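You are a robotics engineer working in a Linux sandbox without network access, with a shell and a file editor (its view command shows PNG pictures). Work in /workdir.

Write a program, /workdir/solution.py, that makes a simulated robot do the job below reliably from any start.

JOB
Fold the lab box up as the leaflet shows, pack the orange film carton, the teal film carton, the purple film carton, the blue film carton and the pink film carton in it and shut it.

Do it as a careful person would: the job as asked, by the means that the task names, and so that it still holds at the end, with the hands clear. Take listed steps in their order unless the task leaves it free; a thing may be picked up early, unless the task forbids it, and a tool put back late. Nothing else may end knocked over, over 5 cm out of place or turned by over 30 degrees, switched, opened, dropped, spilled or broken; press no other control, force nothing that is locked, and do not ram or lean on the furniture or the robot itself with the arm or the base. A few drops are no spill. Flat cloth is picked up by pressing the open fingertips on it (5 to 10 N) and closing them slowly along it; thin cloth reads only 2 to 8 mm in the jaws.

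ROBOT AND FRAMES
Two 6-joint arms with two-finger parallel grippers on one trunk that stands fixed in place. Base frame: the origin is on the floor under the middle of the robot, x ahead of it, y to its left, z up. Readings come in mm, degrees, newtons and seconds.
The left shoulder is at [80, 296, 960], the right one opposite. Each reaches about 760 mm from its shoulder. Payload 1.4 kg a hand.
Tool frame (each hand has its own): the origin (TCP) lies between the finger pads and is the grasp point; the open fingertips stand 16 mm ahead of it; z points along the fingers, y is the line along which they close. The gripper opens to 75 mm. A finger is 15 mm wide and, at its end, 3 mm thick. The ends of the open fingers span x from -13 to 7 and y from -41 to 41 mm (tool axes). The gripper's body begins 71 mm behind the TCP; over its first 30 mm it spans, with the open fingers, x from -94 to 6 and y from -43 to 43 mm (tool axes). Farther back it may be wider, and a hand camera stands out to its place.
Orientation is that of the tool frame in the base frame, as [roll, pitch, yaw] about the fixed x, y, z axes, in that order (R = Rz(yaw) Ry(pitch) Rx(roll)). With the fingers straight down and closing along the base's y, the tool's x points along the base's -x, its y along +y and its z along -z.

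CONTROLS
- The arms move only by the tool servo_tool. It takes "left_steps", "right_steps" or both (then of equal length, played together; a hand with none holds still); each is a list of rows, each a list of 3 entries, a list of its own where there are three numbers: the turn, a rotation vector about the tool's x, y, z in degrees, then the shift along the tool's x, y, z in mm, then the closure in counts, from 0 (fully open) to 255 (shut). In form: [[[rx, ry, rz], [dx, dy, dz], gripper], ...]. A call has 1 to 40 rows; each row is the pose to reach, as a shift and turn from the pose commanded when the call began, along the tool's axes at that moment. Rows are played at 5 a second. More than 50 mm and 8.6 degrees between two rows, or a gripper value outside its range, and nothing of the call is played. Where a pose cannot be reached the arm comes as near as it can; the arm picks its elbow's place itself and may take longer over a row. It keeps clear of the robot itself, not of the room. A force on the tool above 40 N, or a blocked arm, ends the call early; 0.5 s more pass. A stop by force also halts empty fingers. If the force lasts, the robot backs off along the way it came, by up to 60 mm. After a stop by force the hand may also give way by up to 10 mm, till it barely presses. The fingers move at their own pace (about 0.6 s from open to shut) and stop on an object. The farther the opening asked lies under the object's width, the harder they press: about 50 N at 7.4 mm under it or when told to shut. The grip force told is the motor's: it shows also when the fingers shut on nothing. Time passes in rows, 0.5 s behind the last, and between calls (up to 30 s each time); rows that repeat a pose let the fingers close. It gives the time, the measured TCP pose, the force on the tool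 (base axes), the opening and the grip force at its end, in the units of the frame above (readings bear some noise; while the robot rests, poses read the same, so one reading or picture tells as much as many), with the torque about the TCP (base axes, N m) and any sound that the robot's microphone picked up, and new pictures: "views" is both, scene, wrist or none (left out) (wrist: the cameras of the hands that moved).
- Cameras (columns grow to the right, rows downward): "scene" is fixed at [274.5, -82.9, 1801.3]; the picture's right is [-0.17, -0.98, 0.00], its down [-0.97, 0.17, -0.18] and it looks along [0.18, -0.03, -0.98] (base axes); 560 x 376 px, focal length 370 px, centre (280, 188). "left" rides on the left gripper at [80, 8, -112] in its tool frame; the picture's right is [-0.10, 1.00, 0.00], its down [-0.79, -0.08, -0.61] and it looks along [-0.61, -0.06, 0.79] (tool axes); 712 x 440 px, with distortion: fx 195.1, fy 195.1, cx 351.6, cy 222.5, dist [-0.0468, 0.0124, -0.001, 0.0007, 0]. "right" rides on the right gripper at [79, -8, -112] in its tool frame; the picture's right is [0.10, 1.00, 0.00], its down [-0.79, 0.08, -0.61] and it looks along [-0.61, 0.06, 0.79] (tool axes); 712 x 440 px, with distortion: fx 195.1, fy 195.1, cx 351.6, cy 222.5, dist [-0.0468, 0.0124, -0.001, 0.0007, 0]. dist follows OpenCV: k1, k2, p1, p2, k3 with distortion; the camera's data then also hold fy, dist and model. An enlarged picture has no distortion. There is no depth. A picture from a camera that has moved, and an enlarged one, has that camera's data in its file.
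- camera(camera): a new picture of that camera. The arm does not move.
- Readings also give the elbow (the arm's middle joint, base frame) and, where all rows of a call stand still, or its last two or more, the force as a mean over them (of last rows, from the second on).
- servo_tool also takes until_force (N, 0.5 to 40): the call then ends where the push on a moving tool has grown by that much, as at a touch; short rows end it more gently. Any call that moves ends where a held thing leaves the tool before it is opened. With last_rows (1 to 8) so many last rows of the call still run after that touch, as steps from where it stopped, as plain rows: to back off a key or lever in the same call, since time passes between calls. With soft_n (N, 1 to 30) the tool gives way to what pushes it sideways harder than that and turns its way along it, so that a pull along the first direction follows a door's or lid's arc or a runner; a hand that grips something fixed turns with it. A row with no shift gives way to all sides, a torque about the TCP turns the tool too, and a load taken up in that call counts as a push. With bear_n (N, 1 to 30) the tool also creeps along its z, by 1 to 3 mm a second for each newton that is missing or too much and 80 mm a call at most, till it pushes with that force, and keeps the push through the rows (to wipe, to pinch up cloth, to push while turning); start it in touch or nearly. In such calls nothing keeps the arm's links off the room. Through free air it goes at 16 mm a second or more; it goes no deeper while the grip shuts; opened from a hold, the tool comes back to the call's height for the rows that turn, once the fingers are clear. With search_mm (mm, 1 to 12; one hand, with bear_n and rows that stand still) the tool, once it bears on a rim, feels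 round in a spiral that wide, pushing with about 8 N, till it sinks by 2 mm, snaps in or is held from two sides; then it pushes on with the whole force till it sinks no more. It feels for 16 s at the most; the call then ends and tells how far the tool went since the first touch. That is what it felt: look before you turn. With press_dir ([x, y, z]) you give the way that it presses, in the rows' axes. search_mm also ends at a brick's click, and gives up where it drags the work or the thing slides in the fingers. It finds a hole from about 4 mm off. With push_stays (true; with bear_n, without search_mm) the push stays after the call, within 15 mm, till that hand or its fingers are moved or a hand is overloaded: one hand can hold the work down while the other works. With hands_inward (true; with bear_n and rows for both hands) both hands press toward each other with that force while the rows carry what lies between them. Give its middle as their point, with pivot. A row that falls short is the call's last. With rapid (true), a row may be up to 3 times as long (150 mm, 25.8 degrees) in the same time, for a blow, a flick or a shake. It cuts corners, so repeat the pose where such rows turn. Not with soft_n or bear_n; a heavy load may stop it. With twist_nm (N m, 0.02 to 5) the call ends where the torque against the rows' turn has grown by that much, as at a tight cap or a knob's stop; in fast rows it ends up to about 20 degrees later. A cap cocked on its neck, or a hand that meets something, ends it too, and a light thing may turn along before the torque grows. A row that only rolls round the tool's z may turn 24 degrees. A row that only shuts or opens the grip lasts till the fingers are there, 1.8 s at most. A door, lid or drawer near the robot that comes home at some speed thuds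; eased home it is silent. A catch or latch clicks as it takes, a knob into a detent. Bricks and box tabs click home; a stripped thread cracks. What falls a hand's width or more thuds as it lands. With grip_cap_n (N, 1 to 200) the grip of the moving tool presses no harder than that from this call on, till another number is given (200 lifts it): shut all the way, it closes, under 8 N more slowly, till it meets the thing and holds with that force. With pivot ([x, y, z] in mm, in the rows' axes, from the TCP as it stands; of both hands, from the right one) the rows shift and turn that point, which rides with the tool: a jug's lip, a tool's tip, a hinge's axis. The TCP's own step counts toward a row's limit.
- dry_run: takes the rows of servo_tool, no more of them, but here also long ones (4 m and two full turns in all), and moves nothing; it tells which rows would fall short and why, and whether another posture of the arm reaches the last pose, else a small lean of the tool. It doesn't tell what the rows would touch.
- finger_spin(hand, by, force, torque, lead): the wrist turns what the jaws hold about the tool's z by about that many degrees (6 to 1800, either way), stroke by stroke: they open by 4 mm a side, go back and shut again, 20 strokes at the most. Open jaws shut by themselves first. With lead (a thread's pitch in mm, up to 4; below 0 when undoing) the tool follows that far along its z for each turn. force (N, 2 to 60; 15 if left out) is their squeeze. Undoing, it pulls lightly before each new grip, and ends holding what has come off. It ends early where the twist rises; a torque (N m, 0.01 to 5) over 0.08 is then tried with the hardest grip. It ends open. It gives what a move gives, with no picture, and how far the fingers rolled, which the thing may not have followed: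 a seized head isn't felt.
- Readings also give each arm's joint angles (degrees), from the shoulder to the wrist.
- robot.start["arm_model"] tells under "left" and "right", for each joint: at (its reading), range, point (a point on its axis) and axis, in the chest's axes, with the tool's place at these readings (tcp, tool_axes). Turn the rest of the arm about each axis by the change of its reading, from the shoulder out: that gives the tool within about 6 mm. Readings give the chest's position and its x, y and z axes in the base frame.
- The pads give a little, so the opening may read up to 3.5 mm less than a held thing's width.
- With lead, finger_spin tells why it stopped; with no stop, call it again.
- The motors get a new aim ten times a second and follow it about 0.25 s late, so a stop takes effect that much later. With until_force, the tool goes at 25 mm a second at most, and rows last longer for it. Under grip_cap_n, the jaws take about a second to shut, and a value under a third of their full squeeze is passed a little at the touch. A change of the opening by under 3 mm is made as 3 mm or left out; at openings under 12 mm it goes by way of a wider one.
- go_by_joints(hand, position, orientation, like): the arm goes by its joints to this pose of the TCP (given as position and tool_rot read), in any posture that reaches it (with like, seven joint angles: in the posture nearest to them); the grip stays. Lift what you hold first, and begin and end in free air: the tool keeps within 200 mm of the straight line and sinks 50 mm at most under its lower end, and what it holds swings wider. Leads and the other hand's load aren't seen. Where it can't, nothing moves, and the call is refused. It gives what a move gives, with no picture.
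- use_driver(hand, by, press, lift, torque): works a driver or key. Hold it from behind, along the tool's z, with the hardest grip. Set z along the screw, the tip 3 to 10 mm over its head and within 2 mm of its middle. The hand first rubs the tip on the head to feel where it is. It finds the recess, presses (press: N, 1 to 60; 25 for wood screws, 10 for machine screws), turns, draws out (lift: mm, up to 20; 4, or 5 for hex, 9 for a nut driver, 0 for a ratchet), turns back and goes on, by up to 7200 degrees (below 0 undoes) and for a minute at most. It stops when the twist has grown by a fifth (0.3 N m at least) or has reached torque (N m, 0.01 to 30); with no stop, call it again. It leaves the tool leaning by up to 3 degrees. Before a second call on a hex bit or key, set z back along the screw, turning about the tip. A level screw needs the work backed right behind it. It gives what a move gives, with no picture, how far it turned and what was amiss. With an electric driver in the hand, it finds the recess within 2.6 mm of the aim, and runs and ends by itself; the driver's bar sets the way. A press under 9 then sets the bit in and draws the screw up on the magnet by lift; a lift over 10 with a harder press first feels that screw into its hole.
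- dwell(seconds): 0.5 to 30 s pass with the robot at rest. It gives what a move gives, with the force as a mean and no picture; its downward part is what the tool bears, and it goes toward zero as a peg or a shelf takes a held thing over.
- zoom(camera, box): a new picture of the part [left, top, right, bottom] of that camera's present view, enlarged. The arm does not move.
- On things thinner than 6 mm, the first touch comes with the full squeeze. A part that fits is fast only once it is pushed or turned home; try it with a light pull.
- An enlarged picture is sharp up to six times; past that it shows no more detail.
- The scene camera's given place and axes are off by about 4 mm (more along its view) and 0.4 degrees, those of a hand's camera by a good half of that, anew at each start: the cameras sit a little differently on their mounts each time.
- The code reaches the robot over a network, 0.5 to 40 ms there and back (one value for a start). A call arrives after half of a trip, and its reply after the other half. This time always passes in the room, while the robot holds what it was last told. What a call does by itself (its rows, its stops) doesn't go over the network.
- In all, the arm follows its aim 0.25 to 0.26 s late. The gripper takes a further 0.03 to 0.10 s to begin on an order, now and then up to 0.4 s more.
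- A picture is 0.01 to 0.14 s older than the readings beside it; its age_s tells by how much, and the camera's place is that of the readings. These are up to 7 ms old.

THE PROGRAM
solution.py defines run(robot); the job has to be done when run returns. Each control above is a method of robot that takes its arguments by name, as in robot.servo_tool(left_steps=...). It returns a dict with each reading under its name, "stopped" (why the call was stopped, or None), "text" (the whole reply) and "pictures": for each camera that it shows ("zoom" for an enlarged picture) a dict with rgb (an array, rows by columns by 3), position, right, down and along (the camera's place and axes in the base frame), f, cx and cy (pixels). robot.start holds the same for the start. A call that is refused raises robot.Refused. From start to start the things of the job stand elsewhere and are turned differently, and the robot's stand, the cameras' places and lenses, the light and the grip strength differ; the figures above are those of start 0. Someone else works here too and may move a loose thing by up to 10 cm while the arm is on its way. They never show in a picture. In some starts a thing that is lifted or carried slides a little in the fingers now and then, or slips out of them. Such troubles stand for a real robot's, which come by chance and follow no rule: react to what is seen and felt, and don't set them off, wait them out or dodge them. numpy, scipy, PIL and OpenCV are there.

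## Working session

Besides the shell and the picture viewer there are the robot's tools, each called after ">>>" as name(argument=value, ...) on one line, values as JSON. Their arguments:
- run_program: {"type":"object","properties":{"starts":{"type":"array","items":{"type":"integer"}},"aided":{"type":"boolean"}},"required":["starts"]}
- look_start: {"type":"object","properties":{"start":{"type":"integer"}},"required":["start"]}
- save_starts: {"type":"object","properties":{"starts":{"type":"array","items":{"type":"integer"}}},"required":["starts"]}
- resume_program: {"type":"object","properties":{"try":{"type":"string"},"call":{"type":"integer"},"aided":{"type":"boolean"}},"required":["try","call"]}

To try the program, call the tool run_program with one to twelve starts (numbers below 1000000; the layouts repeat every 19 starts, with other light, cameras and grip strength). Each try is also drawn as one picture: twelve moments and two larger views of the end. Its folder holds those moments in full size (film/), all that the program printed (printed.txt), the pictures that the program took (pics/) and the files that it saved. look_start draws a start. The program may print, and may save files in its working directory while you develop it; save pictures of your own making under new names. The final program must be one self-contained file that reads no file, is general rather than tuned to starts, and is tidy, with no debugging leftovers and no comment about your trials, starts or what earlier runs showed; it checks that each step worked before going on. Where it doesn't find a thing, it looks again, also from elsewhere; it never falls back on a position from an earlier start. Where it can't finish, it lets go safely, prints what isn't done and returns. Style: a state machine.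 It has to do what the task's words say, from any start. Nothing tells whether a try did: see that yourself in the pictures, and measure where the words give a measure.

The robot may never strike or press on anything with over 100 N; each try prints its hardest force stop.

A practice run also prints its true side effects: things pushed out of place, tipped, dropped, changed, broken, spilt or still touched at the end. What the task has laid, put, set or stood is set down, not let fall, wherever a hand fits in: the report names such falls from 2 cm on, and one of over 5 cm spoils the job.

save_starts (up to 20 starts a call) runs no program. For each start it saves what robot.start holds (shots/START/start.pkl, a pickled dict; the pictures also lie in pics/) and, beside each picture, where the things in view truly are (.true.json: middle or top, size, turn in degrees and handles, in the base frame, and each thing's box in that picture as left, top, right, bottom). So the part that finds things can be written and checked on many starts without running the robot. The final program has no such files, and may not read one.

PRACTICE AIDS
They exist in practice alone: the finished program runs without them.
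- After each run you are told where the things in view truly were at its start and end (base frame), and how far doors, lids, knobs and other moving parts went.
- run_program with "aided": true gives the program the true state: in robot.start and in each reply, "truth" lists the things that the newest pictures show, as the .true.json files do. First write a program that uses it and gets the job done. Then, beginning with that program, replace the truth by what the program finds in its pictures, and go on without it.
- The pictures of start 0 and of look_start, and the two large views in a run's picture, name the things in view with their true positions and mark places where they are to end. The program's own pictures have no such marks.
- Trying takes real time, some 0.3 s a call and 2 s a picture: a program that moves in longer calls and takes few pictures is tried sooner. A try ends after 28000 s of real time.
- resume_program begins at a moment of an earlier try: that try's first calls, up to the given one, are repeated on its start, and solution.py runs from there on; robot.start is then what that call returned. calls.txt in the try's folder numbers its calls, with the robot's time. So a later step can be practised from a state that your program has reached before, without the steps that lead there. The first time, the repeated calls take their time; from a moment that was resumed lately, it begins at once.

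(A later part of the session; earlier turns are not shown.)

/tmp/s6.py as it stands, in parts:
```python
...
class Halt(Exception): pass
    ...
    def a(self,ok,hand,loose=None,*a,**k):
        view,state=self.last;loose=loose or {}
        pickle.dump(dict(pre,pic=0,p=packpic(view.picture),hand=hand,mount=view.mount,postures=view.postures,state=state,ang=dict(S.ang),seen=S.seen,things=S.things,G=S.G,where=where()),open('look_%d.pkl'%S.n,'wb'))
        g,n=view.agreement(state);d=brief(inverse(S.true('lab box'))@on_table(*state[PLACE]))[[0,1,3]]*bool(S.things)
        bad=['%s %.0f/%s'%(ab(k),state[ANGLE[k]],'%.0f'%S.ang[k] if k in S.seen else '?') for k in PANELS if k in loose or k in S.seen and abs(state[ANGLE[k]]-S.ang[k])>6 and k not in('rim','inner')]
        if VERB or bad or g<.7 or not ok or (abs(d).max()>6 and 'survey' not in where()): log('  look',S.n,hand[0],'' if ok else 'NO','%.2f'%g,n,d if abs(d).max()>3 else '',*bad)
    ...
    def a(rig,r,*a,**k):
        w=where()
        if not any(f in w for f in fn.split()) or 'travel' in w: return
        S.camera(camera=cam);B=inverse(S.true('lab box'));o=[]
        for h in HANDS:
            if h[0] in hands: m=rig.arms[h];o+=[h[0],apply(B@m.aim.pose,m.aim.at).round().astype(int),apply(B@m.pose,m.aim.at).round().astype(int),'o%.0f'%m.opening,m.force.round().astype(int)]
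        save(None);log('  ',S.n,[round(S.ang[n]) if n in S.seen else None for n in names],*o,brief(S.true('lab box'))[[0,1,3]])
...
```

>>> run_program(starts=[101,102,103,104,105,106,107,114,116,117])

```text
start 101: the program ran to its end; ended at 1895 s after 872 calls; force stops 1, the hardest at 40 N; side effects: none; picture: runs/116_start101/film.png
truly, at the start (base frame, mm): lab box middle [313.0, 24.0, 741.0], turned 175.0 degrees; orange film carton middle [551.0, 254.0, 754.0], turned -63.0 degrees; lab box inside top [313.0, 22.0, 743.0], turned 175.0 degrees; teal film carton middle [584.0, 156.0, 754.0], turned 174.0 degrees; purple film carton middle [489.0, 42.0, 754.0], turned 46.0 degrees; blue film carton middle [552.0, -253.0, 758.0], turned 40.0 degrees; pink film carton middle [502.0, -74.0, 758.0], turned 38.0 degrees; lab box left lid wing middle [392.0, -182.0, 741.0], turned to 0.0 degrees (shut 90.0, open 0.0); lab box lid middle [297.0, -172.0, 741.0], turned to 0.0 degrees (shut 90.0, open 0.0); green-taped lens middle [315.0, 515.0, 773.0], turned -105.0 degrees; lab box left back ear middle [410.0, -84.0, 741.0], turned to 0.0 degrees (shut 90.0, open 0.0); lab box back wall middle [305.0, -76.0, 741.0], turned to -0.0 degrees (shut 90.0, open 0.0); green-dotted cap middle [220.0, 485.0, 746.0], turned 90.0 degrees; lab box lid flap middle [290.0, -262.0, 741.0], turned to 0.0 degrees (shut 90.0, open 0.0); yellow-dotted cap middle [315.0, 425.0, 746.0], turned 90.0 degrees; grey lens cup middle [220.0, 575.0, 750.0], turned 90.0 degrees
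truly, at the end (base frame, mm): lab box middle [348.0, 26.0, 741.0], turned -179.0 degrees; lab box inside top [348.0, 24.0, 743.0], turned -179.0 degrees; blue-dotted cap middle [410.0, 425.0, 746.0], turned 90.0 degrees; lab box wall top middle [347.0, 99.0, 789.0], turned to 94.8 degrees (shut 90.0, open 0.0); lab box front wall middle [347.0, 103.0, 766.0], turned to 89.4 degrees (shut 90.0, open 0.0); green-taped lens middle [315.0, 515.0, 773.0], turned -105.0 degrees; lab box inner wall middle [347.0, 96.0, 765.0], turned to 84.3 degrees (shut 90.0, open 0.0); lab box lid flap middle [347.0, 91.0, 763.0], turned to 84.5 degrees (shut 90.0, open 0.0); white-taped lens middle [415.0, 515.0, 776.0], turned -95.0 degrees; lab box back wall middle [350.0, -52.0, 766.0], turned to 87.5 degrees (shut 90.0, open 0.0); lab box left back ear middle [404.0, -47.0, 766.0], turned to 89.4 degrees (shut 90.0, open 0.0); lab box lid middle [349.0, 19.0, 786.0], turned to 95.1 degrees (shut 90.0, open 0.0); lab box right side middle [267.0, 25.0, 766.0], turned to 89.8 degrees (shut 90.0, open 0.0); lab box right lid wing middle [271.0, 20.0, 768.0], turned to 89.8 degrees (shut 90.0, open 0.0); lab box left side middle [430.0, 27.0, 766.0], turned to 89.8 degrees (shut 90.0, open 0.0); grey lens cup middle [220.0, 575.0, 750.0], turned 90.0 degrees
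truly, parts that move: lab box left lid wing turns from 90 (shut) to 0 (open) degrees: 0 at the start, 0 to 147.9 on the way, 87.8 at the end; lab box lid turns from 90 (shut) to 0 (open) degrees: 0 at the start, -18.5 to 95.1 on the way, 95.1 at the end; lab box left back ear turns from 90 (shut) to 0 (open) degrees: 0 at the start, -27.9 to 154.3 on the way, 89.4 at the end; lab box back wall turns from 90 (shut) to 0 (open) degrees: -0 at the start, -0.1 to 90.5 on the way, 87.5 at the end; lab box lid flap turns from 90 (shut) to 0 (open) degrees: 0 at the start, 0 to 110.3 on the way, 84.5 at the end; lab box right lid wing turns from 90 (shut) to 0 (open) degrees: 0 at the start, 0 to 156 on the way, 89.8 at the end; lab box inner wall turns from 90 (shut) to 0 (open) degrees: 0 at the start, 0 to 107.5 on the way, 84.3 at the end; lab box right back ear turns from 90 (shut) to 0 (open) degrees: 0 at the start, -25.2 to 151.8 on the way, 89.4 at the end
The box is folded, packed and shut.

start 102: the program ran to its end; ended at 2158 s after 974 calls; force stops 0; side effects: none; picture: runs/116_start102/film.png
truly, at the start (base frame, mm): lab box middle [327.0, 110.0, 741.0], turned -168.0 degrees; orange film carton middle [585.0, 394.0, 754.0], turned 154.0 degrees; lab box inside top [327.0, 109.0, 743.0], turned -168.0 degrees; teal film carton middle [626.0, 60.0, 754.0], turned -79.0 degrees; purple film carton middle [541.0, 175.0, 754.0], turned 90.0 degrees; blue film carton middle [546.0, 16.0, 758.0], turned -84.0 degrees; pink film carton middle [519.0, 98.0, 758.0], turned 169.0 degrees; lab box wall top middle [299.0, 236.0, 741.0], turned to -0.0 degrees (shut 90.0, open 0.0); lab box inner wall middle [293.0, 262.0, 741.0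], turned to 0.0 degrees (shut 90.0, open 0.0); lab box front wall middle [305.0, 209.0, 741.0], turned to -0.0 degrees (shut 90.0, open 0.0); lab box left front ear middle [408.0, 233.0, 741.0], turned to -0.0 degrees (shut 90.0, open 0.0); lab box right front ear middle [202.0, 188.0, 741.0], turned to -0.0 degrees (shut 90.0, open 0.0); lab box left side middle [430.0, 133.0, 741.0], turned to 0.0 degrees (shut 90.0, open 0.0); lab box right side middle [224.0, 88.0, 741.0], turned to 0.0 degrees (shut 90.0, open 0.0); lab box lid flap middle [388.0, -170.0, 741.0], turned to 0.0 degrees (shut 90.0, open 0.0); lab box back wall middle [348.0, 12.0, 741.0], turned to -0.0 degrees (shut 90.0, open 0.0)
truly, at the end (base frame, mm): lab box middle [364.0, 77.0, 741.0], turned -176.0 degrees; lab box inside top [364.0, 76.0, 743.0], turned -176.0 degrees; lab box lid flap middle [358.0, 158.0, 789.0], turned to 47.2 degrees (shut 90.0, open 0.0); lab box wall top middle [359.0, 151.0, 789.0], turned to 91.3 degrees (shut 90.0, open 0.0); lab box front wall middle [358.0, 154.0, 766.0], turned to 89.4 degrees (shut 90.0, open 0.0); lab box lid middle [365.0, 73.0, 796.0], turned to 84.3 degrees (shut 90.0, open 0.0); lab box right lid wing middle [288.0, 72.0, 778.0], turned to 93.0 degrees (shut 90.0, open 0.0); lab box right side middle [284.0, 71.0, 766.0], turned to 91.6 degrees (shut 90.0, open 0.0); lab box left lid wing middle [441.0, 83.0, 778.0], turned to 88.9 degrees (shut 90.0, open 0.0); lab box left side middle [445.0, 83.0, 766.0], turned to 91.5 degrees (shut 90.0, open 0.0); yellow-dotted cap middle [365.0, 575.0, 746.0], turned 90.0 degrees; lab box back wall middle [370.0, 1.0, 766.0], turned to 90.5 degrees (shut 90.0, open 0.0); lab box left back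 ear middle [423.0, 8.0, 765.0], turned to 90.1 degrees (shut 90.0, open 0.0); blue-dotted cap middle [460.0, 575.0, 746.0], turned 90.0 degrees; white-taped lens middle [465.0, 665.0, 776.0], turned -95.0 degrees
truly, parts that move: lab box wall top turns from 90 (shut) to 0 (open) degrees: -0 at the start, -0.3 to 93.6 on the way, 91.3 at the end; lab box inner wall turns from 90 (shut) to 0 (open) degrees: 0 at the start, 0 to 138.8 on the way, 87.8 at the end; lab box front wall turns from 90 (shut) to 0 (open) degrees: -0 at the start, -0.1 to 90.6 on the way, 89.4 at the end; lab box left front ear turns from 90 (shut) to 0 (open) degrees: -0 at the start, -27.9 to 143.1 on the way, 89.6 at the end; lab box right front ear turns from 90 (shut) to 0 (open) degrees: -0 at the start, -27.5 to 140.7 on the way, 89.6 at the end; lab box left side turns from 90 (shut) to 0 (open) degrees: 0 at the start, 0 to 146.6 on the way, 91.5 at the end; lab box right side turns from 90 (shut) to 0 (open) degrees: 0 at the start, 0 to 146 on the way, 91.6 at the end; lab box lid flap turns from 90 (shut) to 0 (open) degrees: 0 at the start, 0 to 114.3 on the way, 47.2 at the end
Not done: 'check lid' and all that follows it, because the lid does not stay shut.

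start 103: the program ran to its end; ended at 1926 s after 899 calls; force stops 0; side effects: none; picture: runs/116_start103/film.png
truly, at the start (base frame, mm): lab box middle [332.0, 27.0, 741.0], turned 173.0 degrees; orange film carton middle [370.0, 309.0, 754.0], turned 34.0 degrees; lab box inside top [331.0, 25.0, 743.0], turned 173.0 degrees; teal film carton middle [511.0, 356.0, 754.0], turned -177.0 degrees; purple film carton middle [538.0, 54.0, 754.0], turned -69.0 degrees; blue film carton middle [502.0, -155.0, 758.0], turned -170.0 degrees; pink film carton middle [510.0, -221.0, 758.0], turned 180.0 degrees; green-taped lens middle [315.0, 615.0, 773.0], turned -105.0 degrees; yellow-dotted cap middle [315.0, 525.0, 746.0], turned 90.0 degrees; green-dotted cap middle [220.0, 585.0, 746.0], turned 90.0 degrees; white-taped lens middle [415.0, 615.0, 776.0], turned -95.0 degrees; blue-dotted cap middle [410.0, 525.0, 746.0], turned 90.0 degrees; blue-taped lens middle [315.0, 710.0, 769.0], turned -80.0 degrees; grey lens cup middle [220.0, 675.0, 750.0], turned 90.0 degrees; yellow-taped lens middle [415.0, 710.0, 763.0], turned -70.0 degrees; lab box lid flap middle [295.0, -258.0, 741.0], turned to 0.0 degrees (shut 90.0, open 0.0)
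truly, at the end (base frame, mm): lab box middle [348.0, 24.0, 741.0], turned -178.0 degrees; lab box inside top [348.0, 23.0, 743.0], turned -178.0 degrees; lab box wall top middle [346.0, 98.0, 790.0], turned to 90.0 degrees (shut 90.0, open 0.0); lab box front wall middle [346.0, 101.0, 766.0], turned to 89.4 degrees (shut 90.0, open 0.0); lab box inner wall middle [346.0, 94.0, 766.0], turned to 89.2 degrees (shut 90.0, open 0.0); yellow-dotted cap middle [315.0, 525.0, 746.0], turned 90.0 degrees; lab box back wall middle [350.0, -53.0, 766.0], turned to 87.5 degrees (shut 90.0, open 0.0); blue-dotted cap middle [410.0, 525.0, 746.0], turned 90.0 degrees; lab box left back ear middle [405.0, -47.0, 766.0], turned to 89.5 degrees (shut 90.0, open 0.0); lab box lid middle [348.0, 17.0, 786.0], turned to 95.1 degrees (shut 90.0, open 0.0); lab box right side middle [266.0, 22.0, 766.0], turned to 89.7 degrees (shut 90.0, open 0.0); lab box right lid wing middle [271.0, 17.0, 768.0], turned to 89.8 degrees (shut 90.0, open 0.0); lab box left side middle [429.0, 27.0, 766.0], turned to 89.7 degrees (shut 90.0, open 0.0)
truly, parts that move: lab box lid flap turns from 90 (shut) to 0 (open) degrees: 0 at the start, 0 to 112.9 on the way, 84.6 at the end; lab box inner wall turns from 90 (shut) to 0 (open) degrees: 0 at the start, 0 to 131.4 on the way, 89.2 at the end; lab box wall top turns from 90 (shut) to 0 (open) degrees: -0 at the start, -0.5 to 91.5 on the way, 90 at the end; lab box right front ear turns from 90 (shut) to 0 (open) degrees: -0 at the start, -26.2 to 146.3 on the way, 89.6 at the end; lab box front wall turns from 90 (shut) to 0 (open) degrees: -0 at the start, -0.1 to 90.5 on the way, 89.4 at the end; lab box left front ear turns from 90 (shut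) to 0 (open) degrees: -0 at the start, -28.4 to 140.5 on the way, 89.6 at the end; lab box lid turns from 90 (shut) to 0 (open) degrees: 0 at the start, -17.9 to 95.1 on the way, 95.1 at the end; lab box left lid wing turns from 90 (shut) to 0 (open) degrees: 0 at the start, 0 to 153.1 on the way, 90.8 at the end
The box is folded, packed and shut.

start 104: the program ran to its end; ended at 1845 s after 849 calls; force stops 0; side effects: none; picture: runs/116_start104/film.png
truly, at the start (base frame, mm): lab box middle [292.0, -72.0, 741.0], turned 142.0 degrees; orange film carton middle [465.0, 285.0, 754.0], turned -122.0 degrees; lab box inside top [291.0, -74.0, 743.0], turned 142.0 degrees; teal film carton middle [530.0, 81.0, 754.0], turned -98.0 degrees; purple film carton middle [446.0, 164.0, 754.0], turned 44.0 degrees; blue film carton middle [499.0, -98.0, 758.0], turned 1.0 degrees; pink film carton middle [461.0, -169.0, 758.0], turned 158.0 degrees; lab box left side middle [375.0, -138.0, 741.0], turned to -0.0 degrees (shut 90.0, open 0.0); lab box left back ear middle [313.0, -216.0, 741.0], turned to 0.0 degrees (shut 90.0, open 0.0); lab box inner wall middle [389.0, 49.0, 741.0], turned to -0.0 degrees (shut 90.0, open 0.0); lab box right front ear middle [273.0, 73.0, 741.0], turned to -0.0 degrees (shut 90.0, open 0.0); lab box back wall middle [230.0, -152.0, 741.0], turned to -0.0 degrees (shut 90.0, open 0.0); lab box wall top middle [372.0, 28.0, 741.0], turned to -0.0 degrees (shut 90.0, open 0.0); lab box left front ear middle [439.0, -58.0, 741.0], turned to -0.0 degrees (shut 90.0, open 0.0); lab box front wall middle [355.0, 7.0, 741.0], turned to -0.0 degrees (shut 90.0, open 0.0); lab box left lid wing middle [244.0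, -288.0, 741.0], turned to 0.0 degrees (shut 90.0, open 0.0)
truly, at the end (base frame, mm): lab box middle [344.0, 20.0, 741.0], turned -179.0 degrees; lab box inside top [344.0, 19.0, 743.0], turned -179.0 degrees; yellow-dotted cap middle [315.0, 425.0, 746.0], turned 90.0 degrees; blue-dotted cap middle [410.0, 425.0, 746.0], turned 90.0 degrees; lab box wall top middle [343.0, 94.0, 789.0], turned to 92.8 degrees (shut 90.0, open 0.0); lab box front wall middle [343.0, 97.0, 766.0], turned to 89.4 degrees (shut 90.0, open 0.0); lab box inner wall middle [343.0, 90.0, 765.0], turned to 86.3 degrees (shut 90.0, open 0.0); lab box lid flap middle [343.0, 85.0, 763.0], turned to 84.5 degrees (shut 90.0, open 0.0); white-taped lens middle [415.0, 515.0, 776.0], turned -95.0 degrees; lab box back wall middle [345.0, -57.0, 766.0], turned to 87.5 degrees (shut 90.0, open 0.0); lab box left back ear middle [399.0, -53.0, 766.0], turned to 89.4 degrees (shut 90.0, open 0.0); lab box lid middle [344.0, 13.0, 786.0], turned to 95.1 degrees (shut 90.0, open 0.0); lab box right side middle [262.0, 20.0, 766.0], turned to 89.7 degrees (shut 90.0, open 0.0); lab box right lid wing middle [267.0, 15.0, 768.0], turned to 89.5 degrees (shut 90.0, open 0.0); lab box left side middle [426.0, 21.0, 766.0], turned to 89.7 degrees (shut 90.0, open 0.0); white-dotted cap middle [500.0, 560.0, 746.0], turned 90.0 degrees
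truly, parts that move: lab box left side turns from 90 (shut) to 0 (open) degrees: -0 at the start, -0 to 146.6 on the way, 89.7 at the end; lab box left back ear turns from 90 (shut) to 0 (open) degrees: 0 at the start, -27.9 to 154 on the way, 89.4 at the end; lab box inner wall turns from 90 (shut) to 0 (open) degrees: -0 at the start, -0 to 134.1 on the way, 86.3 at the end; lab box right front ear turns from 90 (shut) to 0 (open) degrees: -0 at the start, -24.2 to 147.1 on the way, 89.6 at the end; lab box back wall turns from 90 (shut) to 0 (open) degrees: -0 at the start, -0.1 to 90.5 on the way, 87.5 at the end; lab box wall top turns from 90 (shut) to 0 (open) degrees: -0 at the start, -0.5 to 94.1 on the way, 92.8 at the end; lab box left front ear turns from 90 (shut) to 0 (open) degrees: -0 at the start, -27.9 to 142 on the way, 89.6 at the end; lab box front wall turns from 90 (shut) to 0 (open) degrees: -0 at the start, -0.1 to 90.6 on the way, 89.4 at the end
The box is folded, packed and shut.

start 105: the program ran to its end; ended at 1415 s after 674 calls; force stops 0; side effects: none; picture: runs/116_start105/film.png
truly, at the start (base frame, mm): lab box middle [353.0, 98.0, 741.0], turned 151.0 degrees; orange film carton middle [599.0, 272.0, 754.0], turned -149.0 degrees; lab box inside top [352.0, 96.0, 743.0], turned 151.0 degrees; teal film carton middle [549.0, 80.0, 754.0], turned 125.0 degrees; purple film carton middle [490.0, -67.0, 754.0], turned 142.0 degrees; blue film carton middle [481.0, -166.0, 758.0], turned 169.0 degrees; pink film carton middle [554.0, -253.0, 758.0], turned 166.0 degrees; lab box left lid wing middle [341.0, -123.0, 741.0], turned to 0.0 degrees (shut 90.0, open 0.0); lab box left back ear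 middle [397.0, -41.0, 741.0], turned to 0.0 degrees (shut 90.0, open 0.0); lab box lid middle [259.0, -74.0, 741.0], turned to 0.0 degrees (shut 90.0, open 0.0); lab box lid flap middle [215.0, -154.0, 741.0], turned to 0.0 degrees (shut 90.0, open 0.0); lab box right back ear middle [212.0, 61.0, 741.0], turned to 0.0 degrees (shut 90.0, open 0.0); lab box right side middle [261.0, 149.0, 741.0], turned to 0.0 degrees (shut 90.0, open 0.0); lab box back wall middle [305.0, 9.0, 741.0], turned to -0.0 degrees (shut 90.0, open 0.0); lab box right lid wing middle [174.0, -31.0, 741.0], turned to 0.0 degrees (shut 90.0, open 0.0); lab box left side middle [446.0, 47.0, 741.0], turned to -0.0 degrees (shut 90.0, open 0.0)
truly, at the end (base frame, mm): lab box middle [388.0, 30.0, 742.0], turned 177.0 degrees; orange film carton middle [507.0, 282.0, 754.0], turned 104.0 degrees; lab box inside top [388.0, 28.0, 743.0], turned 177.0 degrees; teal film carton middle [448.0, 331.0, 754.0], turned 89.0 degrees; purple film carton middle [570.0, -135.0, 754.0], turned 90.0 degrees; blue film carton middle [280.0, 392.0, 758.0], turned 179.0 degrees; pink film carton middle [545.0, -247.0, 758.0], turned 90.0 degrees; lab box lid flap middle [372.0, -257.0, 741.0], turned to 0.0 degrees (shut 90.0, open 0.0); lab box inner wall middle [394.0, 121.0, 801.0], turned to 71.3 degrees (shut 90.0, open 0.0); lab box wall top middle [395.0, 137.0, 782.0], turned to 15.5 degrees (shut 90.0, open 0.0); lab box right lid wing middle [282.0, -164.0, 742.0], turned to 0.1 degrees (shut 90.0, open 0.0); lab box lid middle [377.0, -166.0, 742.0], turned to -0.0 degrees (shut 90.0, open 0.0); lab box right front ear middle [339.0, 108.0, 767.0], turned to 85.3 degrees (shut 90.0, open 0.0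); yellow-dotted cap middle [315.0, 475.0, 746.0], turned 90.0 degrees; lab box front wall middle [394.0, 121.0, 760.0], turned to 51.5 degrees (shut 90.0, open 0.0); blue-dotted cap middle [410.0, 475.0, 746.0], turned 90.0 degrees
truly, parts that move: lab box left lid wing turns from 90 (shut) to 0 (open) degrees: 0 at the start, 0 to 0.1 on the way, 0.1 at the end; lab box left back ear turns from 90 (shut) to 0 (open) degrees: 0 at the start, -27.9 to 137.1 on the way, 80.8 at the end; lab box lid turns from 90 (shut) to 0 (open) degrees: 0 at the start, 0 to 0.1 on the way, -0 at the end; lab box lid flap turns from 90 (shut) to 0 (open) degrees: 0 at the start, 0 to 0 on the way, 0 at the end; lab box right back ear turns from 90 (shut) to 0 (open) degrees: 0 at the start, -27.6 to 140 on the way, 82.5 at the end; lab box right side turns from 90 (shut) to 0 (open) degrees: 0 at the start, 0 to 146 on the way, 86.9 at the end; lab box back wall turns from 90 (shut) to 0 (open) degrees: -0 at the start, -0.7 to 0.2 on the way, 0 at the end; lab box right lid wing turns from 90 (shut) to 0 (open) degrees: 0 at the start, 0 to 0.1 on the way, 0.1 at the end
Not done: 'roll front wall' and all that follows it, because the tabs do not hold.

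start 106: the program ran to its end; ended at 2114 s after 978 calls; force stops 0; side effects: none; picture: runs/116_start106/film.png
truly, at the start (base frame, mm): lab box middle [339.0, 134.0, 741.0], turned 163.0 degrees; orange film carton middle [676.0, 296.0, 754.0], turned -43.0 degrees; lab box inside top [338.0, 133.0, 743.0], turned 163.0 degrees; teal film carton middle [559.0, 257.0, 754.0], turned -35.0 degrees; purple film carton middle [563.0, 91.0, 754.0], turned 139.0 degrees; blue film carton middle [486.0, -100.0, 758.0], turned -145.0 degrees; pink film carton middle [454.0, -192.0, 758.0], turned 140.0 degrees; green-taped lens middle [315.0, 615.0, 773.0], turned -105.0 degrees; yellow-dotted cap middle [315.0, 525.0, 746.0], turned 90.0 degrees; lab box lid middle [281.0, -53.0, 741.0], turned to 0.0 degrees (shut 90.0, open 0.0); green-dotted cap middle [220.0, 585.0, 746.0], turned 90.0 degrees; lab box right lid wing middle [189.0, -28.0, 741.0], turned to 0.0 degrees (shut 90.0, open 0.0); white-taped lens middle [415.0, 615.0, 776.0], turned -95.0 degrees; lab box lid flap middle [254.0, -140.0, 741.0], turned to 0.0 degrees (shut 90.0, open 0.0); lab box back wall middle [309.0, 38.0, 741.0], turned to -0.0 degrees (shut 90.0, open 0.0); lab box left lid wing middle [371.0, -84.0, 741.0], turned to 0.0 degrees (shut 90.0, open 0.0)
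truly, at the end (base frame, mm): lab box middle [346.0, 30.0, 741.0], turned -178.0 degrees; lab box inside top [346.0, 28.0, 743.0], turned -178.0 degrees; lab box wall top middle [343.0, 104.0, 790.0], turned to 86.2 degrees (shut 90.0, open 0.0); lab box front wall middle [343.0, 107.0, 766.0], turned to 89.4 degrees (shut 90.0, open 0.0); lab box inner wall middle [343.0, 100.0, 766.0], turned to 92.9 degrees (shut 90.0, open 0.0); lab box lid flap middle [343.0, 95.0, 763.0], turned to 84.6 degrees (shut 90.0, open 0.0); yellow-dotted cap middle [315.0, 525.0, 746.0], turned 90.0 degrees; blue-dotted cap middle [410.0, 525.0, 746.0], turned 90.0 degrees; lab box back wall middle [349.0, -48.0, 766.0], turned to 87.5 degrees (shut 90.0, open 0.0); lab box lid middle [346.0, 23.0, 786.0], turned to 95.1 degrees (shut 90.0, open 0.0); lab box left back ear middle [403.0, -41.0, 766.0], turned to 89.5 degrees (shut 90.0, open 0.0); lab box right side middle [264.0, 27.0, 766.0], turned to 89.7 degrees (shut 90.0, open 0.0); lab box right lid wing middle [269.0, 22.0, 768.0], turned to 89.9 degrees (shut 90.0, open 0.0); lab box left side middle [427.0, 33.0, 766.0], turned to 89.7 degrees (shut 90.0, open 0.0); green-taped lens middle [315.0, 615.0, 773.0], turned -105.0 degrees; green-dotted cap middle [220.0, 585.0, 746.0], turned 90.0 degrees
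truly, parts that move: lab box lid turns from 90 (shut) to 0 (open) degrees: 0 at the start, -19.3 to 95.1 on the way, 95.1 at the end; lab box right lid wing turns from 90 (shut) to 0 (open) degrees: 0 at the start, 0 to 151.9 on the way, 89.9 at the end; lab box lid flap turns from 90 (shut) to 0 (open) degrees: 0 at the start, 0 to 109.4 on the way, 84.6 at the end; lab box back wall turns from 90 (shut) to 0 (open) degrees: -0 at the start, -1.2 to 90.5 on the way, 87.5 at the end; lab box left lid wing turns from 90 (shut) to 0 (open) degrees: 0 at the start, 0 to 145.4 on the way, 87.8 at the end; lab box right front ear turns from 90 (shut) to 0 (open) degrees: -0 at the start, -26.7 to 144.2 on the way, 89.6 at the end; lab box right back ear turns from 90 (shut) to 0 (open) degrees: 0 at the start, -26.6 to 151.8 on the way, 89.5 at the end; lab box inner wall turns from 90 (shut) to 0 (open) degrees: 0 at the start, 0 to 132.8 on the way, 92.9 at the end
The box is folded, packed and shut.

start 107: the program ran to its end; ended at 1936 s after 883 calls; force stops 2, the hardest at 40 N; side effects: none; picture: runs/116_start107/film.png
truly, at the start (base frame, mm): lab box middle [414.0, -13.0, 741.0], turned 174.0 degrees; orange film carton middle [643.0, 248.0, 754.0], turned 26.0 degrees; lab box inside top [414.0, -14.0, 743.0], turned 174.0 degrees; teal film carton middle [616.0, -1.0, 754.0], turned 43.0 degrees; purple film carton middle [565.0, 201.0, 754.0], turned -82.0 degrees; blue film carton middle [587.0, 91.0, 758.0], turned -44.0 degrees; pink film carton middle [645.0, -114.0, 758.0], turned -165.0 degrees; lab box right front ear middle [321.0, 101.0, 741.0], turned to -0.0 degrees (shut 90.0, open 0.0); lab box inner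 wall middle [431.0, 142.0, 741.0], turned to 0.0 degrees (shut 90.0, open 0.0); lab box wall top middle [428.0, 115.0, 741.0], turned to -0.0 degrees (shut 90.0, open 0.0); lab box front wall middle [425.0, 88.0, 741.0], turned to -0.0 degrees (shut 90.0, open 0.0); lab box right back ear middle [298.0, -100.0, 741.0], turned to 0.0 degrees (shut 90.0, open 0.0); lab box right lid wing middle [297.0, -200.0, 741.0], turned to 0.0 degrees (shut 90.0, open 0.0); lab box back wall middle [403.0, -113.0, 741.0], turned to -0.0 degrees (shut 90.0, open 0.0); lab box lid middle [392.0, -208.0, 741.0], turned to 0.0 degrees (shut 90.0, open 0.0); lab box right side middle [309.0, -1.0, 741.0], turned to 0.0 degrees (shut 90.0, open 0.0)
truly, at the end (base frame, mm): lab box middle [344.0, 30.0, 741.0], turned -179.0 degrees; lab box inside top [344.0, 28.0, 743.0], turned -179.0 degrees; lab box wall top middle [342.0, 103.0, 790.0], turned to 89.5 degrees (shut 90.0, open 0.0); lab box front wall middle [342.0, 106.0, 766.0], turned to 89.4 degrees (shut 90.0, open 0.0); lab box inner wall middle [342.0, 99.0, 766.0], turned to 89.6 degrees (shut 90.0, open 0.0); lab box lid flap middle [342.0, 95.0, 763.0], turned to 84.6 degrees (shut 90.0, open 0.0); yellow-dotted cap middle [415.0, 475.0, 746.0], turned 90.0 degrees; lab box back wall middle [345.0, -48.0, 766.0], turned to 87.5 degrees (shut 90.0, open 0.0); lab box lid middle [344.0, 22.0, 786.0], turned to 95.1 degrees (shut 90.0, open 0.0); lab box left back ear middle [400.0, -43.0, 766.0], turned to 89.4 degrees (shut 90.0, open 0.0); blue-dotted cap middle [510.0, 475.0, 746.0], turned 90.0 degrees; lab box right side middle [262.0, 28.0, 766.0], turned to 89.7 degrees (shut 90.0, open 0.0); lab box right lid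 wing middle [267.0, 23.0, 768.0], turned to 89.4 degrees (shut 90.0, open 0.0); lab box left side middle [425.0, 31.0, 766.0], turned to 89.7 degrees (shut 90.0, open 0.0); white-taped lens middle [515.0, 565.0, 776.0], turned -95.0 degrees
truly, parts that move: lab box right front ear turns from 90 (shut) to 0 (open) degrees: -0 at the start, -26.9 to 140.9 on the way, 89.6 at the end; lab box inner wall turns from 90 (shut) to 0 (open) degrees: 0 at the start, 0 to 130.4 on the way, 89.6 at the end; lab box wall top turns from 90 (shut) to 0 (open) degrees: -0 at the start, -0.4 to 91 on the way, 89.5 at the end; lab box front wall turns from 90 (shut) to 0 (open) degrees: -0 at the start, -0.1 to 90.5 on the way, 89.4 at the end; lab box right back ear turns from 90 (shut) to 0 (open) degrees: 0 at the start, -26.9 to 155.7 on the way, 89.5 at the end; lab box right lid wing turns from 90 (shut) to 0 (open) degrees: 0 at the start, 0 to 152.8 on the way, 89.4 at the end; lab box back wall turns from 90 (shut) to 0 (open) degrees: -0 at the start, -0.1 to 90.5 on the way, 87.5 at the end; lab box lid turns from 90 (shut) to 0 (open) degrees: 0 at the start, -20.5 to 95.1 on the way, 95.1 at the end
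The box is folded, packed and shut.

start 114: the program ran to its end; ended at 2013 s after 922 calls; force stops 0; side effects: none; picture: runs/116_start114/film.png
truly, at the start (base frame, mm): lab box middle [394.0, 88.0, 741.0], turned 159.0 degrees; orange film carton middle [564.0, 309.0, 754.0], turned -103.0 degrees; lab box inside top [393.0, 86.0, 743.0], turned 159.0 degrees; teal film carton middle [630.0, 189.0, 754.0], turned -91.0 degrees; purple film carton middle [604.0, 58.0, 754.0], turned 5.0 degrees; blue film carton middle [562.0, -58.0, 758.0], turned 20.0 degrees; pink film carton middle [727.0, -179.0, 758.0], turned 44.0 degrees; lab box right front ear middle [333.0, 222.0, 741.0], turned to -0.0 degrees (shut 90.0, open 0.0); lab box right lid wing middle [233.0, -63.0, 741.0], turned to 0.0 degrees (shut 90.0, open 0.0); lab box right side middle [296.0, 126.0, 741.0], turned to -0.0 degrees (shut 90.0, open 0.0); lab box lid middle [323.0, -95.0, 741.0], turned to -0.0 degrees (shut 90.0, open 0.0); lab box front wall middle [431.0, 182.0, 741.0], turned to -0.0 degrees (shut 90.0, open 0.0); lab box wall top middle [441.0, 207.0, 741.0], turned to -0.0 degrees (shut 90.0, open 0.0); lab box inner wall middle [450.0, 233.0, 741.0], turned to 0.0 degrees (shut 90.0, open 0.0); lab box right back ear middle [259.0, 33.0, 741.0], turned to 0.0 degrees (shut 90.0, open 0.0); lab box lid flap middle [290.0, -180.0, 741.0], turned to 0.0 degrees (shut 90.0, open 0.0)
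truly, at the end (base frame, mm): lab box middle [344.0, 21.0, 741.0], turned -177.0 degrees; lab box inside top [344.0, 20.0, 743.0], turned -177.0 degrees; lab box wall top middle [340.0, 95.0, 790.0], turned to 79.1 degrees (shut 90.0, open 0.0); lab box front wall middle [340.0, 98.0, 766.0], turned to 89.5 degrees (shut 90.0, open 0.0); lab box inner wall middle [340.0, 91.0, 767.0], turned to 99.9 degrees (shut 90.0, open 0.0); lab box back wall middle [347.0, -56.0, 766.0], turned to 87.6 degrees (shut 90.0, open 0.0); yellow-dotted cap middle [415.0, 525.0, 746.0], turned 90.0 degrees; lab box left back ear middle [402.0, -49.0, 766.0], turned to 89.6 degrees (shut 90.0, open 0.0); lab box lid middle [344.0, 14.0, 786.0], turned to 95.1 degrees (shut 90.0, open 0.0); lab box right side middle [262.0, 17.0, 766.0], turned to 89.7 degrees (shut 90.0, open 0.0); lab box right lid wing middle [267.0, 13.0, 768.0], turned to 89.9 degrees (shut 90.0, open 0.0); lab box left side middle [425.0, 25.0, 766.0], turned to 89.7 degrees (shut 90.0, open 0.0); green-dotted cap middle [320.0, 585.0, 746.0], turned 90.0 degrees; blue-dotted cap middle [510.0, 525.0, 746.0], turned 90.0 degrees; white-taped lens middle [515.0, 615.0, 776.0], turned -95.0 degrees
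truly, parts that move: lab box right front ear turns from 90 (shut) to 0 (open) degrees: -0 at the start, -27.9 to 147 on the way, 89.6 at the end; lab box right lid wing turns from 90 (shut) to 0 (open) degrees: 0 at the start, 0 to 153.6 on the way, 89.9 at the end; lab box right side turns from 90 (shut) to 0 (open) degrees: -0 at the start, -0 to 146.5 on the way, 89.7 at the end; lab box lid turns from 90 (shut) to 0 (open) degrees: -0 at the start, -20.8 to 95.1 on the way, 95.1 at the end; lab box front wall turns from 90 (shut) to 0 (open) degrees: -0 at the start, -0.1 to 90.6 on the way, 89.5 at the end; lab box wall top turns from 90 (shut) to 0 (open) degrees: -0 at the start, -0.4 to 85 on the way, 79.1 at the end; lab box inner wall turns from 90 (shut) to 0 (open) degrees: 0 at the start, 0 to 134 on the way, 99.9 at the end; lab box right back ear turns from 90 (shut) to 0 (open) degrees: 0 at the start, -27.9 to 153.5 on the way, 89.8 at the end
The box is folded, packed and shut.

start 116: the program ran to its end; ended at 2035 s after 930 calls; force stops 2, the hardest at 40 N; side effects: none; picture: runs/116_start116/film.png
truly, at the start (base frame, mm): lab box middle [422.0, -67.0, 741.0], turned 167.0 degrees; orange film carton middle [570.0, 229.0, 754.0], turned -51.0 degrees; lab box inside top [422.0, -69.0, 743.0], turned 167.0 degrees; teal film carton middle [655.0, 147.0, 754.0], turned 85.0 degrees; purple film carton middle [631.0, 18.0, 754.0], turned 16.0 degrees; blue film carton middle [610.0, -171.0, 758.0], turned -50.0 degrees; pink film carton middle [720.0, -283.0, 758.0], turned -173.0 degrees; lab box right front ear middle [342.0, 56.0, 741.0], turned to -0.0 degrees (shut 90.0, open 0.0); lab box inner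 wall middle [457.0, 84.0, 741.0], turned to 0.0 degrees (shut 90.0, open 0.0); lab box wall top middle [451.0, 58.0, 741.0], turned to -0.0 degrees (shut 90.0, open 0.0); lab box front wall middle [445.0, 31.0, 741.0], turned to -0.0 degrees (shut 90.0, open 0.0); lab box lid flap middle [358.0, -347.0, 741.0], turned to 0.0 degrees (shut 90.0, open 0.0); lab box right side middle [319.0, -43.0, 741.0], turned to 0.0 degrees (shut 90.0, open 0.0); lab box left front ear middle [548.0, 9.0, 741.0], turned to -0.0 degrees (shut 90.0, open 0.0); yellow-dotted cap middle [415.0, 425.0, 746.0], turned 90.0 degrees; lab box lid middle [379.0, -258.0, 741.0], turned to 0.0 degrees (shut 90.0, open 0.0)
truly, at the end (base frame, mm): lab box middle [347.0, 26.0, 741.0], turned -179.0 degrees; yellow-dotted cap middle [415.0, 425.0, 746.0], turned 90.0 degrees; lab box wall top middle [346.0, 99.0, 789.0], turned to 93.5 degrees (shut 90.0, open 0.0); lab box front wall middle [346.0, 102.0, 766.0], turned to 89.4 degrees (shut 90.0, open 0.0); green-dotted cap middle [320.0, 485.0, 746.0], turned 90.0 degrees; lab box inner wall middle [346.0, 95.0, 765.0], turned to 85.7 degrees (shut 90.0, open 0.0); green-taped lens middle [415.0, 515.0, 773.0], turned -105.0 degrees; blue-dotted cap middle [510.0, 425.0, 746.0], turned 90.0 degrees; lab box back wall middle [348.0, -52.0, 766.0], turned to 87.5 degrees (shut 90.0, open 0.0); lab box left back ear middle [403.0, -47.0, 766.0], turned to 89.4 degrees (shut 90.0, open 0.0); lab box lid middle [347.0, 18.0, 786.0], turned to 95.1 degrees (shut 90.0, open 0.0); lab box right side middle [266.0, 25.0, 766.0], turned to 89.8 degrees (shut 90.0, open 0.0); lab box right lid wing middle [270.0, 20.0, 768.0], turned to 89.4 degrees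 (shut 90.0, open 0.0); grey lens cup middle [320.0, 575.0, 750.0], turned 90.0 degrees; white-taped lens middle [515.0, 515.0, 776.0], turned -95.0 degrees; lab box left side middle [429.0, 26.0, 766.0], turned to 89.7 degrees (shut 90.0, open 0.0)
truly, parts that move: lab box right front ear turns from 90 (shut) to 0 (open) degrees: -0 at the start, -25.7 to 146.1 on the way, 89.6 at the end; lab box inner wall turns from 90 (shut) to 0 (open) degrees: 0 at the start, 0 to 110.5 on the way, 85.7 at the end; lab box wall top turns from 90 (shut) to 0 (open) degrees: -0 at the start, -0.4 to 96.4 on the way, 93.5 at the end; lab box front wall turns from 90 (shut) to 0 (open) degrees: -0 at the start, -0.1 to 90.5 on the way, 89.4 at the end; lab box lid flap turns from 90 (shut) to 0 (open) degrees: 0 at the start, 0 to 107 on the way, 84.5 at the end; lab box right side turns from 90 (shut) to 0 (open) degrees: 0 at the start, 0 to 145.3 on the way, 89.8 at the end; lab box left front ear turns from 90 (shut) to 0 (open) degrees: -0 at the start, -47.1 to 142.5 on the way, 89.6 at the end; lab box lid turns from 90 (shut) to 0 (open) degrees: 0 at the start, -21.6 to 95.1 on the way, 95.1 at the end
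The box is folded, packed and shut.

start 117: the program ran to its end; ended at 1925 s after 875 calls; force stops 1, the hardest at 40 N; side effects: none; picture: runs/116_start117/film.png
truly, at the start (base frame, mm): lab box middle [376.0, -61.0, 741.0], turned 152.0 degrees; orange film carton middle [604.0, 83.0, 754.0], turned 18.0 degrees; lab box inside top [376.0, -63.0, 743.0], turned 152.0 degrees; teal film carton middle [483.0, 250.0, 754.0], turned 126.0 degrees; purple film carton middle [548.0, -154.0, 754.0], turned 103.0 degrees; blue film carton middle [506.0, -279.0, 758.0], turned -110.0 degrees; pink film carton middle [624.0, -52.0, 758.0], turned 89.0 degrees; lab box right front ear middle [331.0, 79.0, 741.0], turned to -0.0 degrees (shut 90.0, open 0.0); lab box back wall middle [329.0, -150.0, 741.0], turned to -0.0 degrees (shut 90.0, open 0.0); lab box left back ear middle [423.0, -199.0, 741.0], turned to 0.0 degrees (shut 90.0, open 0.0); lab box lid middle [285.0, -235.0, 741.0], turned to 0.0 degrees (shut 90.0, open 0.0); lab box left lid wing middle [368.0, -282.0, 741.0], turned to 0.0 degrees (shut 90.0, open 0.0); lab box right side middle [283.0, -12.0, 741.0], turned to 0.0 degrees (shut 90.0, open 0.0); lab box front wall middle [423.0, 28.0, 741.0], turned to -0.0 degrees (shut 90.0, open 0.0); lab box wall top middle [436.0, 52.0, 741.0], turned to -0.0 degrees (shut 90.0, open 0.0); lab box left side middle [470.0, -110.0, 741.0], turned to -0.0 degrees (shut 90.0, open 0.0)
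truly, at the end (base frame, mm): lab box middle [340.0, 29.0, 741.0], turned -179.0 degrees; lab box inside top [340.0, 27.0, 743.0], turned -179.0 degrees; yellow-dotted cap middle [365.0, 425.0, 746.0], turned 90.0 degrees; lab box wall top middle [339.0, 102.0, 789.0], turned to 94.8 degrees (shut 90.0, open 0.0); lab box front wall middle [339.0, 105.0, 766.0], turned to 89.4 degrees (shut 90.0, open 0.0); lab box inner wall middle [339.0, 98.0, 765.0], turned to 84.4 degrees (shut 90.0, open 0.0); blue-dotted cap middle [460.0, 425.0, 746.0], turned 90.0 degrees; green-dotted cap middle [270.0, 485.0, 746.0], turned 90.0 degrees; lab box back wall middle [342.0, -49.0, 766.0], turned to 87.5 degrees (shut 90.0, open 0.0); white-taped lens middle [465.0, 515.0, 776.0], turned -95.0 degrees; lab box lid middle [340.0, 22.0, 786.0], turned to 95.1 degrees (shut 90.0, open 0.0); lab box left back ear middle [396.0, -44.0, 766.0], turned to 89.4 degrees (shut 90.0, open 0.0); lab box right side middle [259.0, 27.0, 766.0], turned to 89.8 degrees (shut 90.0, open 0.0); lab box right lid wing middle [263.0, 22.0, 768.0], turned to 89.6 degrees (shut 90.0, open 0.0); lab box left side middle [422.0, 30.0, 766.0], turned to 89.8 degrees (shut 90.0, open 0.0); white-dotted cap middle [550.0, 560.0, 746.0], turned 90.0 degrees
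truly, parts that move: lab box right front ear turns from 90 (shut) to 0 (open) degrees: -0 at the start, -24.6 to 145.9 on the way, 89.6 at the end; lab box back wall turns from 90 (shut) to 0 (open) degrees: -0 at the start, -1.1 to 90.5 on the way, 87.5 at the end; lab box left back ear turns from 90 (shut) to 0 (open) degrees: 0 at the start, -40.8 to 152.7 on the way, 89.4 at the end; lab box lid turns from 90 (shut) to 0 (open) degrees: 0 at the start, -19.1 to 95.1 on the way, 95.1 at the end; lab box left lid wing turns from 90 (shut) to 0 (open) degrees: 0 at the start, 0 to 157.7 on the way, 93.3 at the end; lab box right side turns from 90 (shut) to 0 (open) degrees: 0 at the start, 0 to 144.9 on the way, 89.8 at the end; lab box front wall turns from 90 (shut) to 0 (open) degrees: -0 at the start, -0.1 to 90.5 on the way, 89.4 at the end; lab box wall top turns from 90 (shut) to 0 (open) degrees: -0 at the start, -0.4 to 96.9 on the way, 94.8 at the end
The box is folded, packed and shut.
```

```bash
cd /workdir; ls runs/116_start102/pics/*.png | tail -16 | sed 's/.*\///' | tr '\n' ' '; echo; ls runs/116_start105/pics/*.png | tail -18 | sed 's/.*\///' | tr '\n' ' '; cat > tools/pm.py <<'E'
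import sys,cv2,glob,numpy as np
# pm.py run a b [cols] : montage of program pictures a..b (python slice)
fs=sorted(glob.glob('/workdir/runs/%s/pics/*.png'%sys.argv[1].replace('_','_start')),key=lambda f:int(f.split('/')[-1].split('_')[0]))[int(sys.argv[2]):int(sys.argv[3]) or None]
c=int(sys.argv[4]) if len(sys.argv)>4 else 3;ims=[]
for f in fs:
    im=cv2.imread(f).astype(float);im=np.uint8(np.clip(255*(im/np.percentile(im,98))**.7,0,255))[40:400,130:580].copy();cv2.putText(im,f.split('/')[-1][:-4],(5,20),0,.6,(0,255,255),2);ims.append(im)
while len(ims)%c: ims.append(ims[0]*0)
cv2.imwrite('/workdir/view/m.png',np.vstack([np.hstack(ims[i:i+c]) for i in range(0,len(ims),c)]))
E
python3 tools/pm.py 116_102 -13 -7
```

```text
899_left.png 912_left.png 915_left.png 920_left.png 932_left.png 934_left.png 936_left.png 938_left.png 940_left.png 954_left.png 957_left.png 960_left.png 963_left.png 980_left.png 983_left.png 999_left.png 
492_left.png 498_left.png 505_left.png 508_left.png 521_left.png 536_left.png 558_right.png 563_left.png 576_right.png 607_left.png 616_right.png 621_left.png 634_right.png 665_left.png 674_right.png 679_left.png 692_right.png 723_left.png 
```

View /workdir/view/m.png

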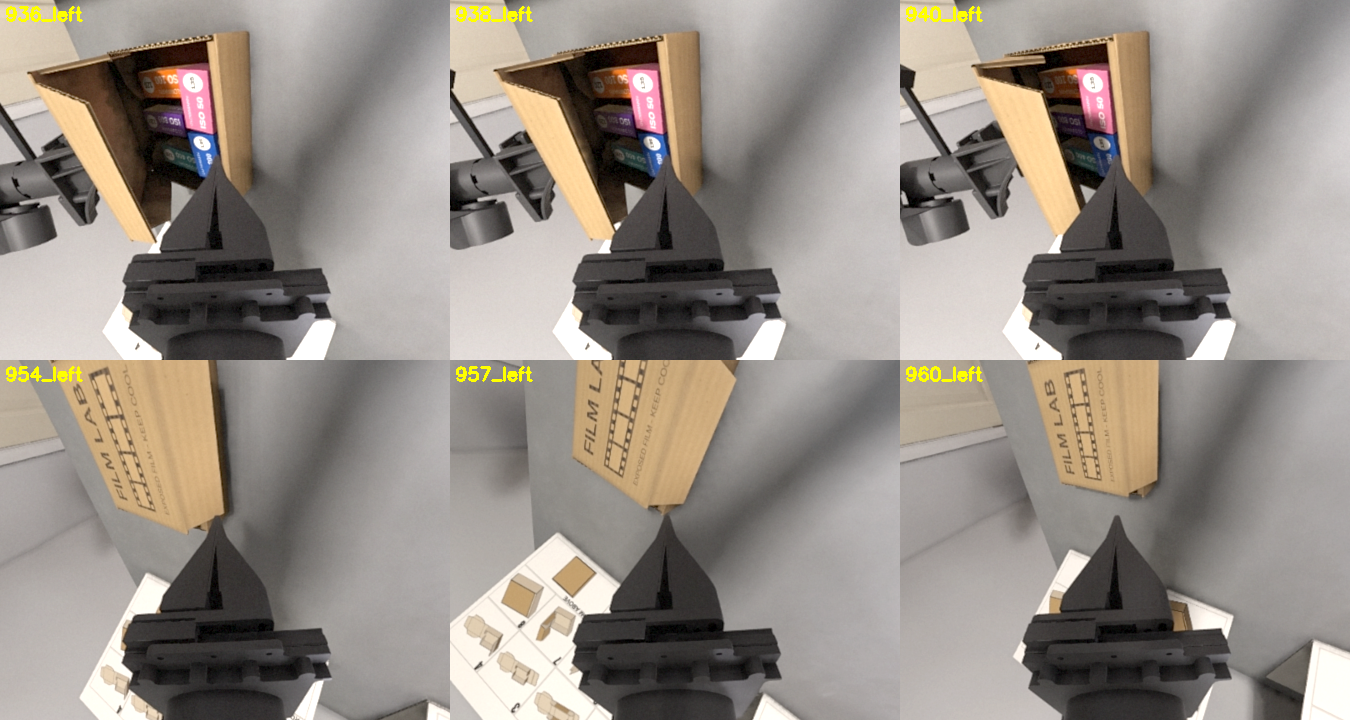

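```bash
cd /workdir && ./mk 'FATAL=False'
```

```text
(no output)
```

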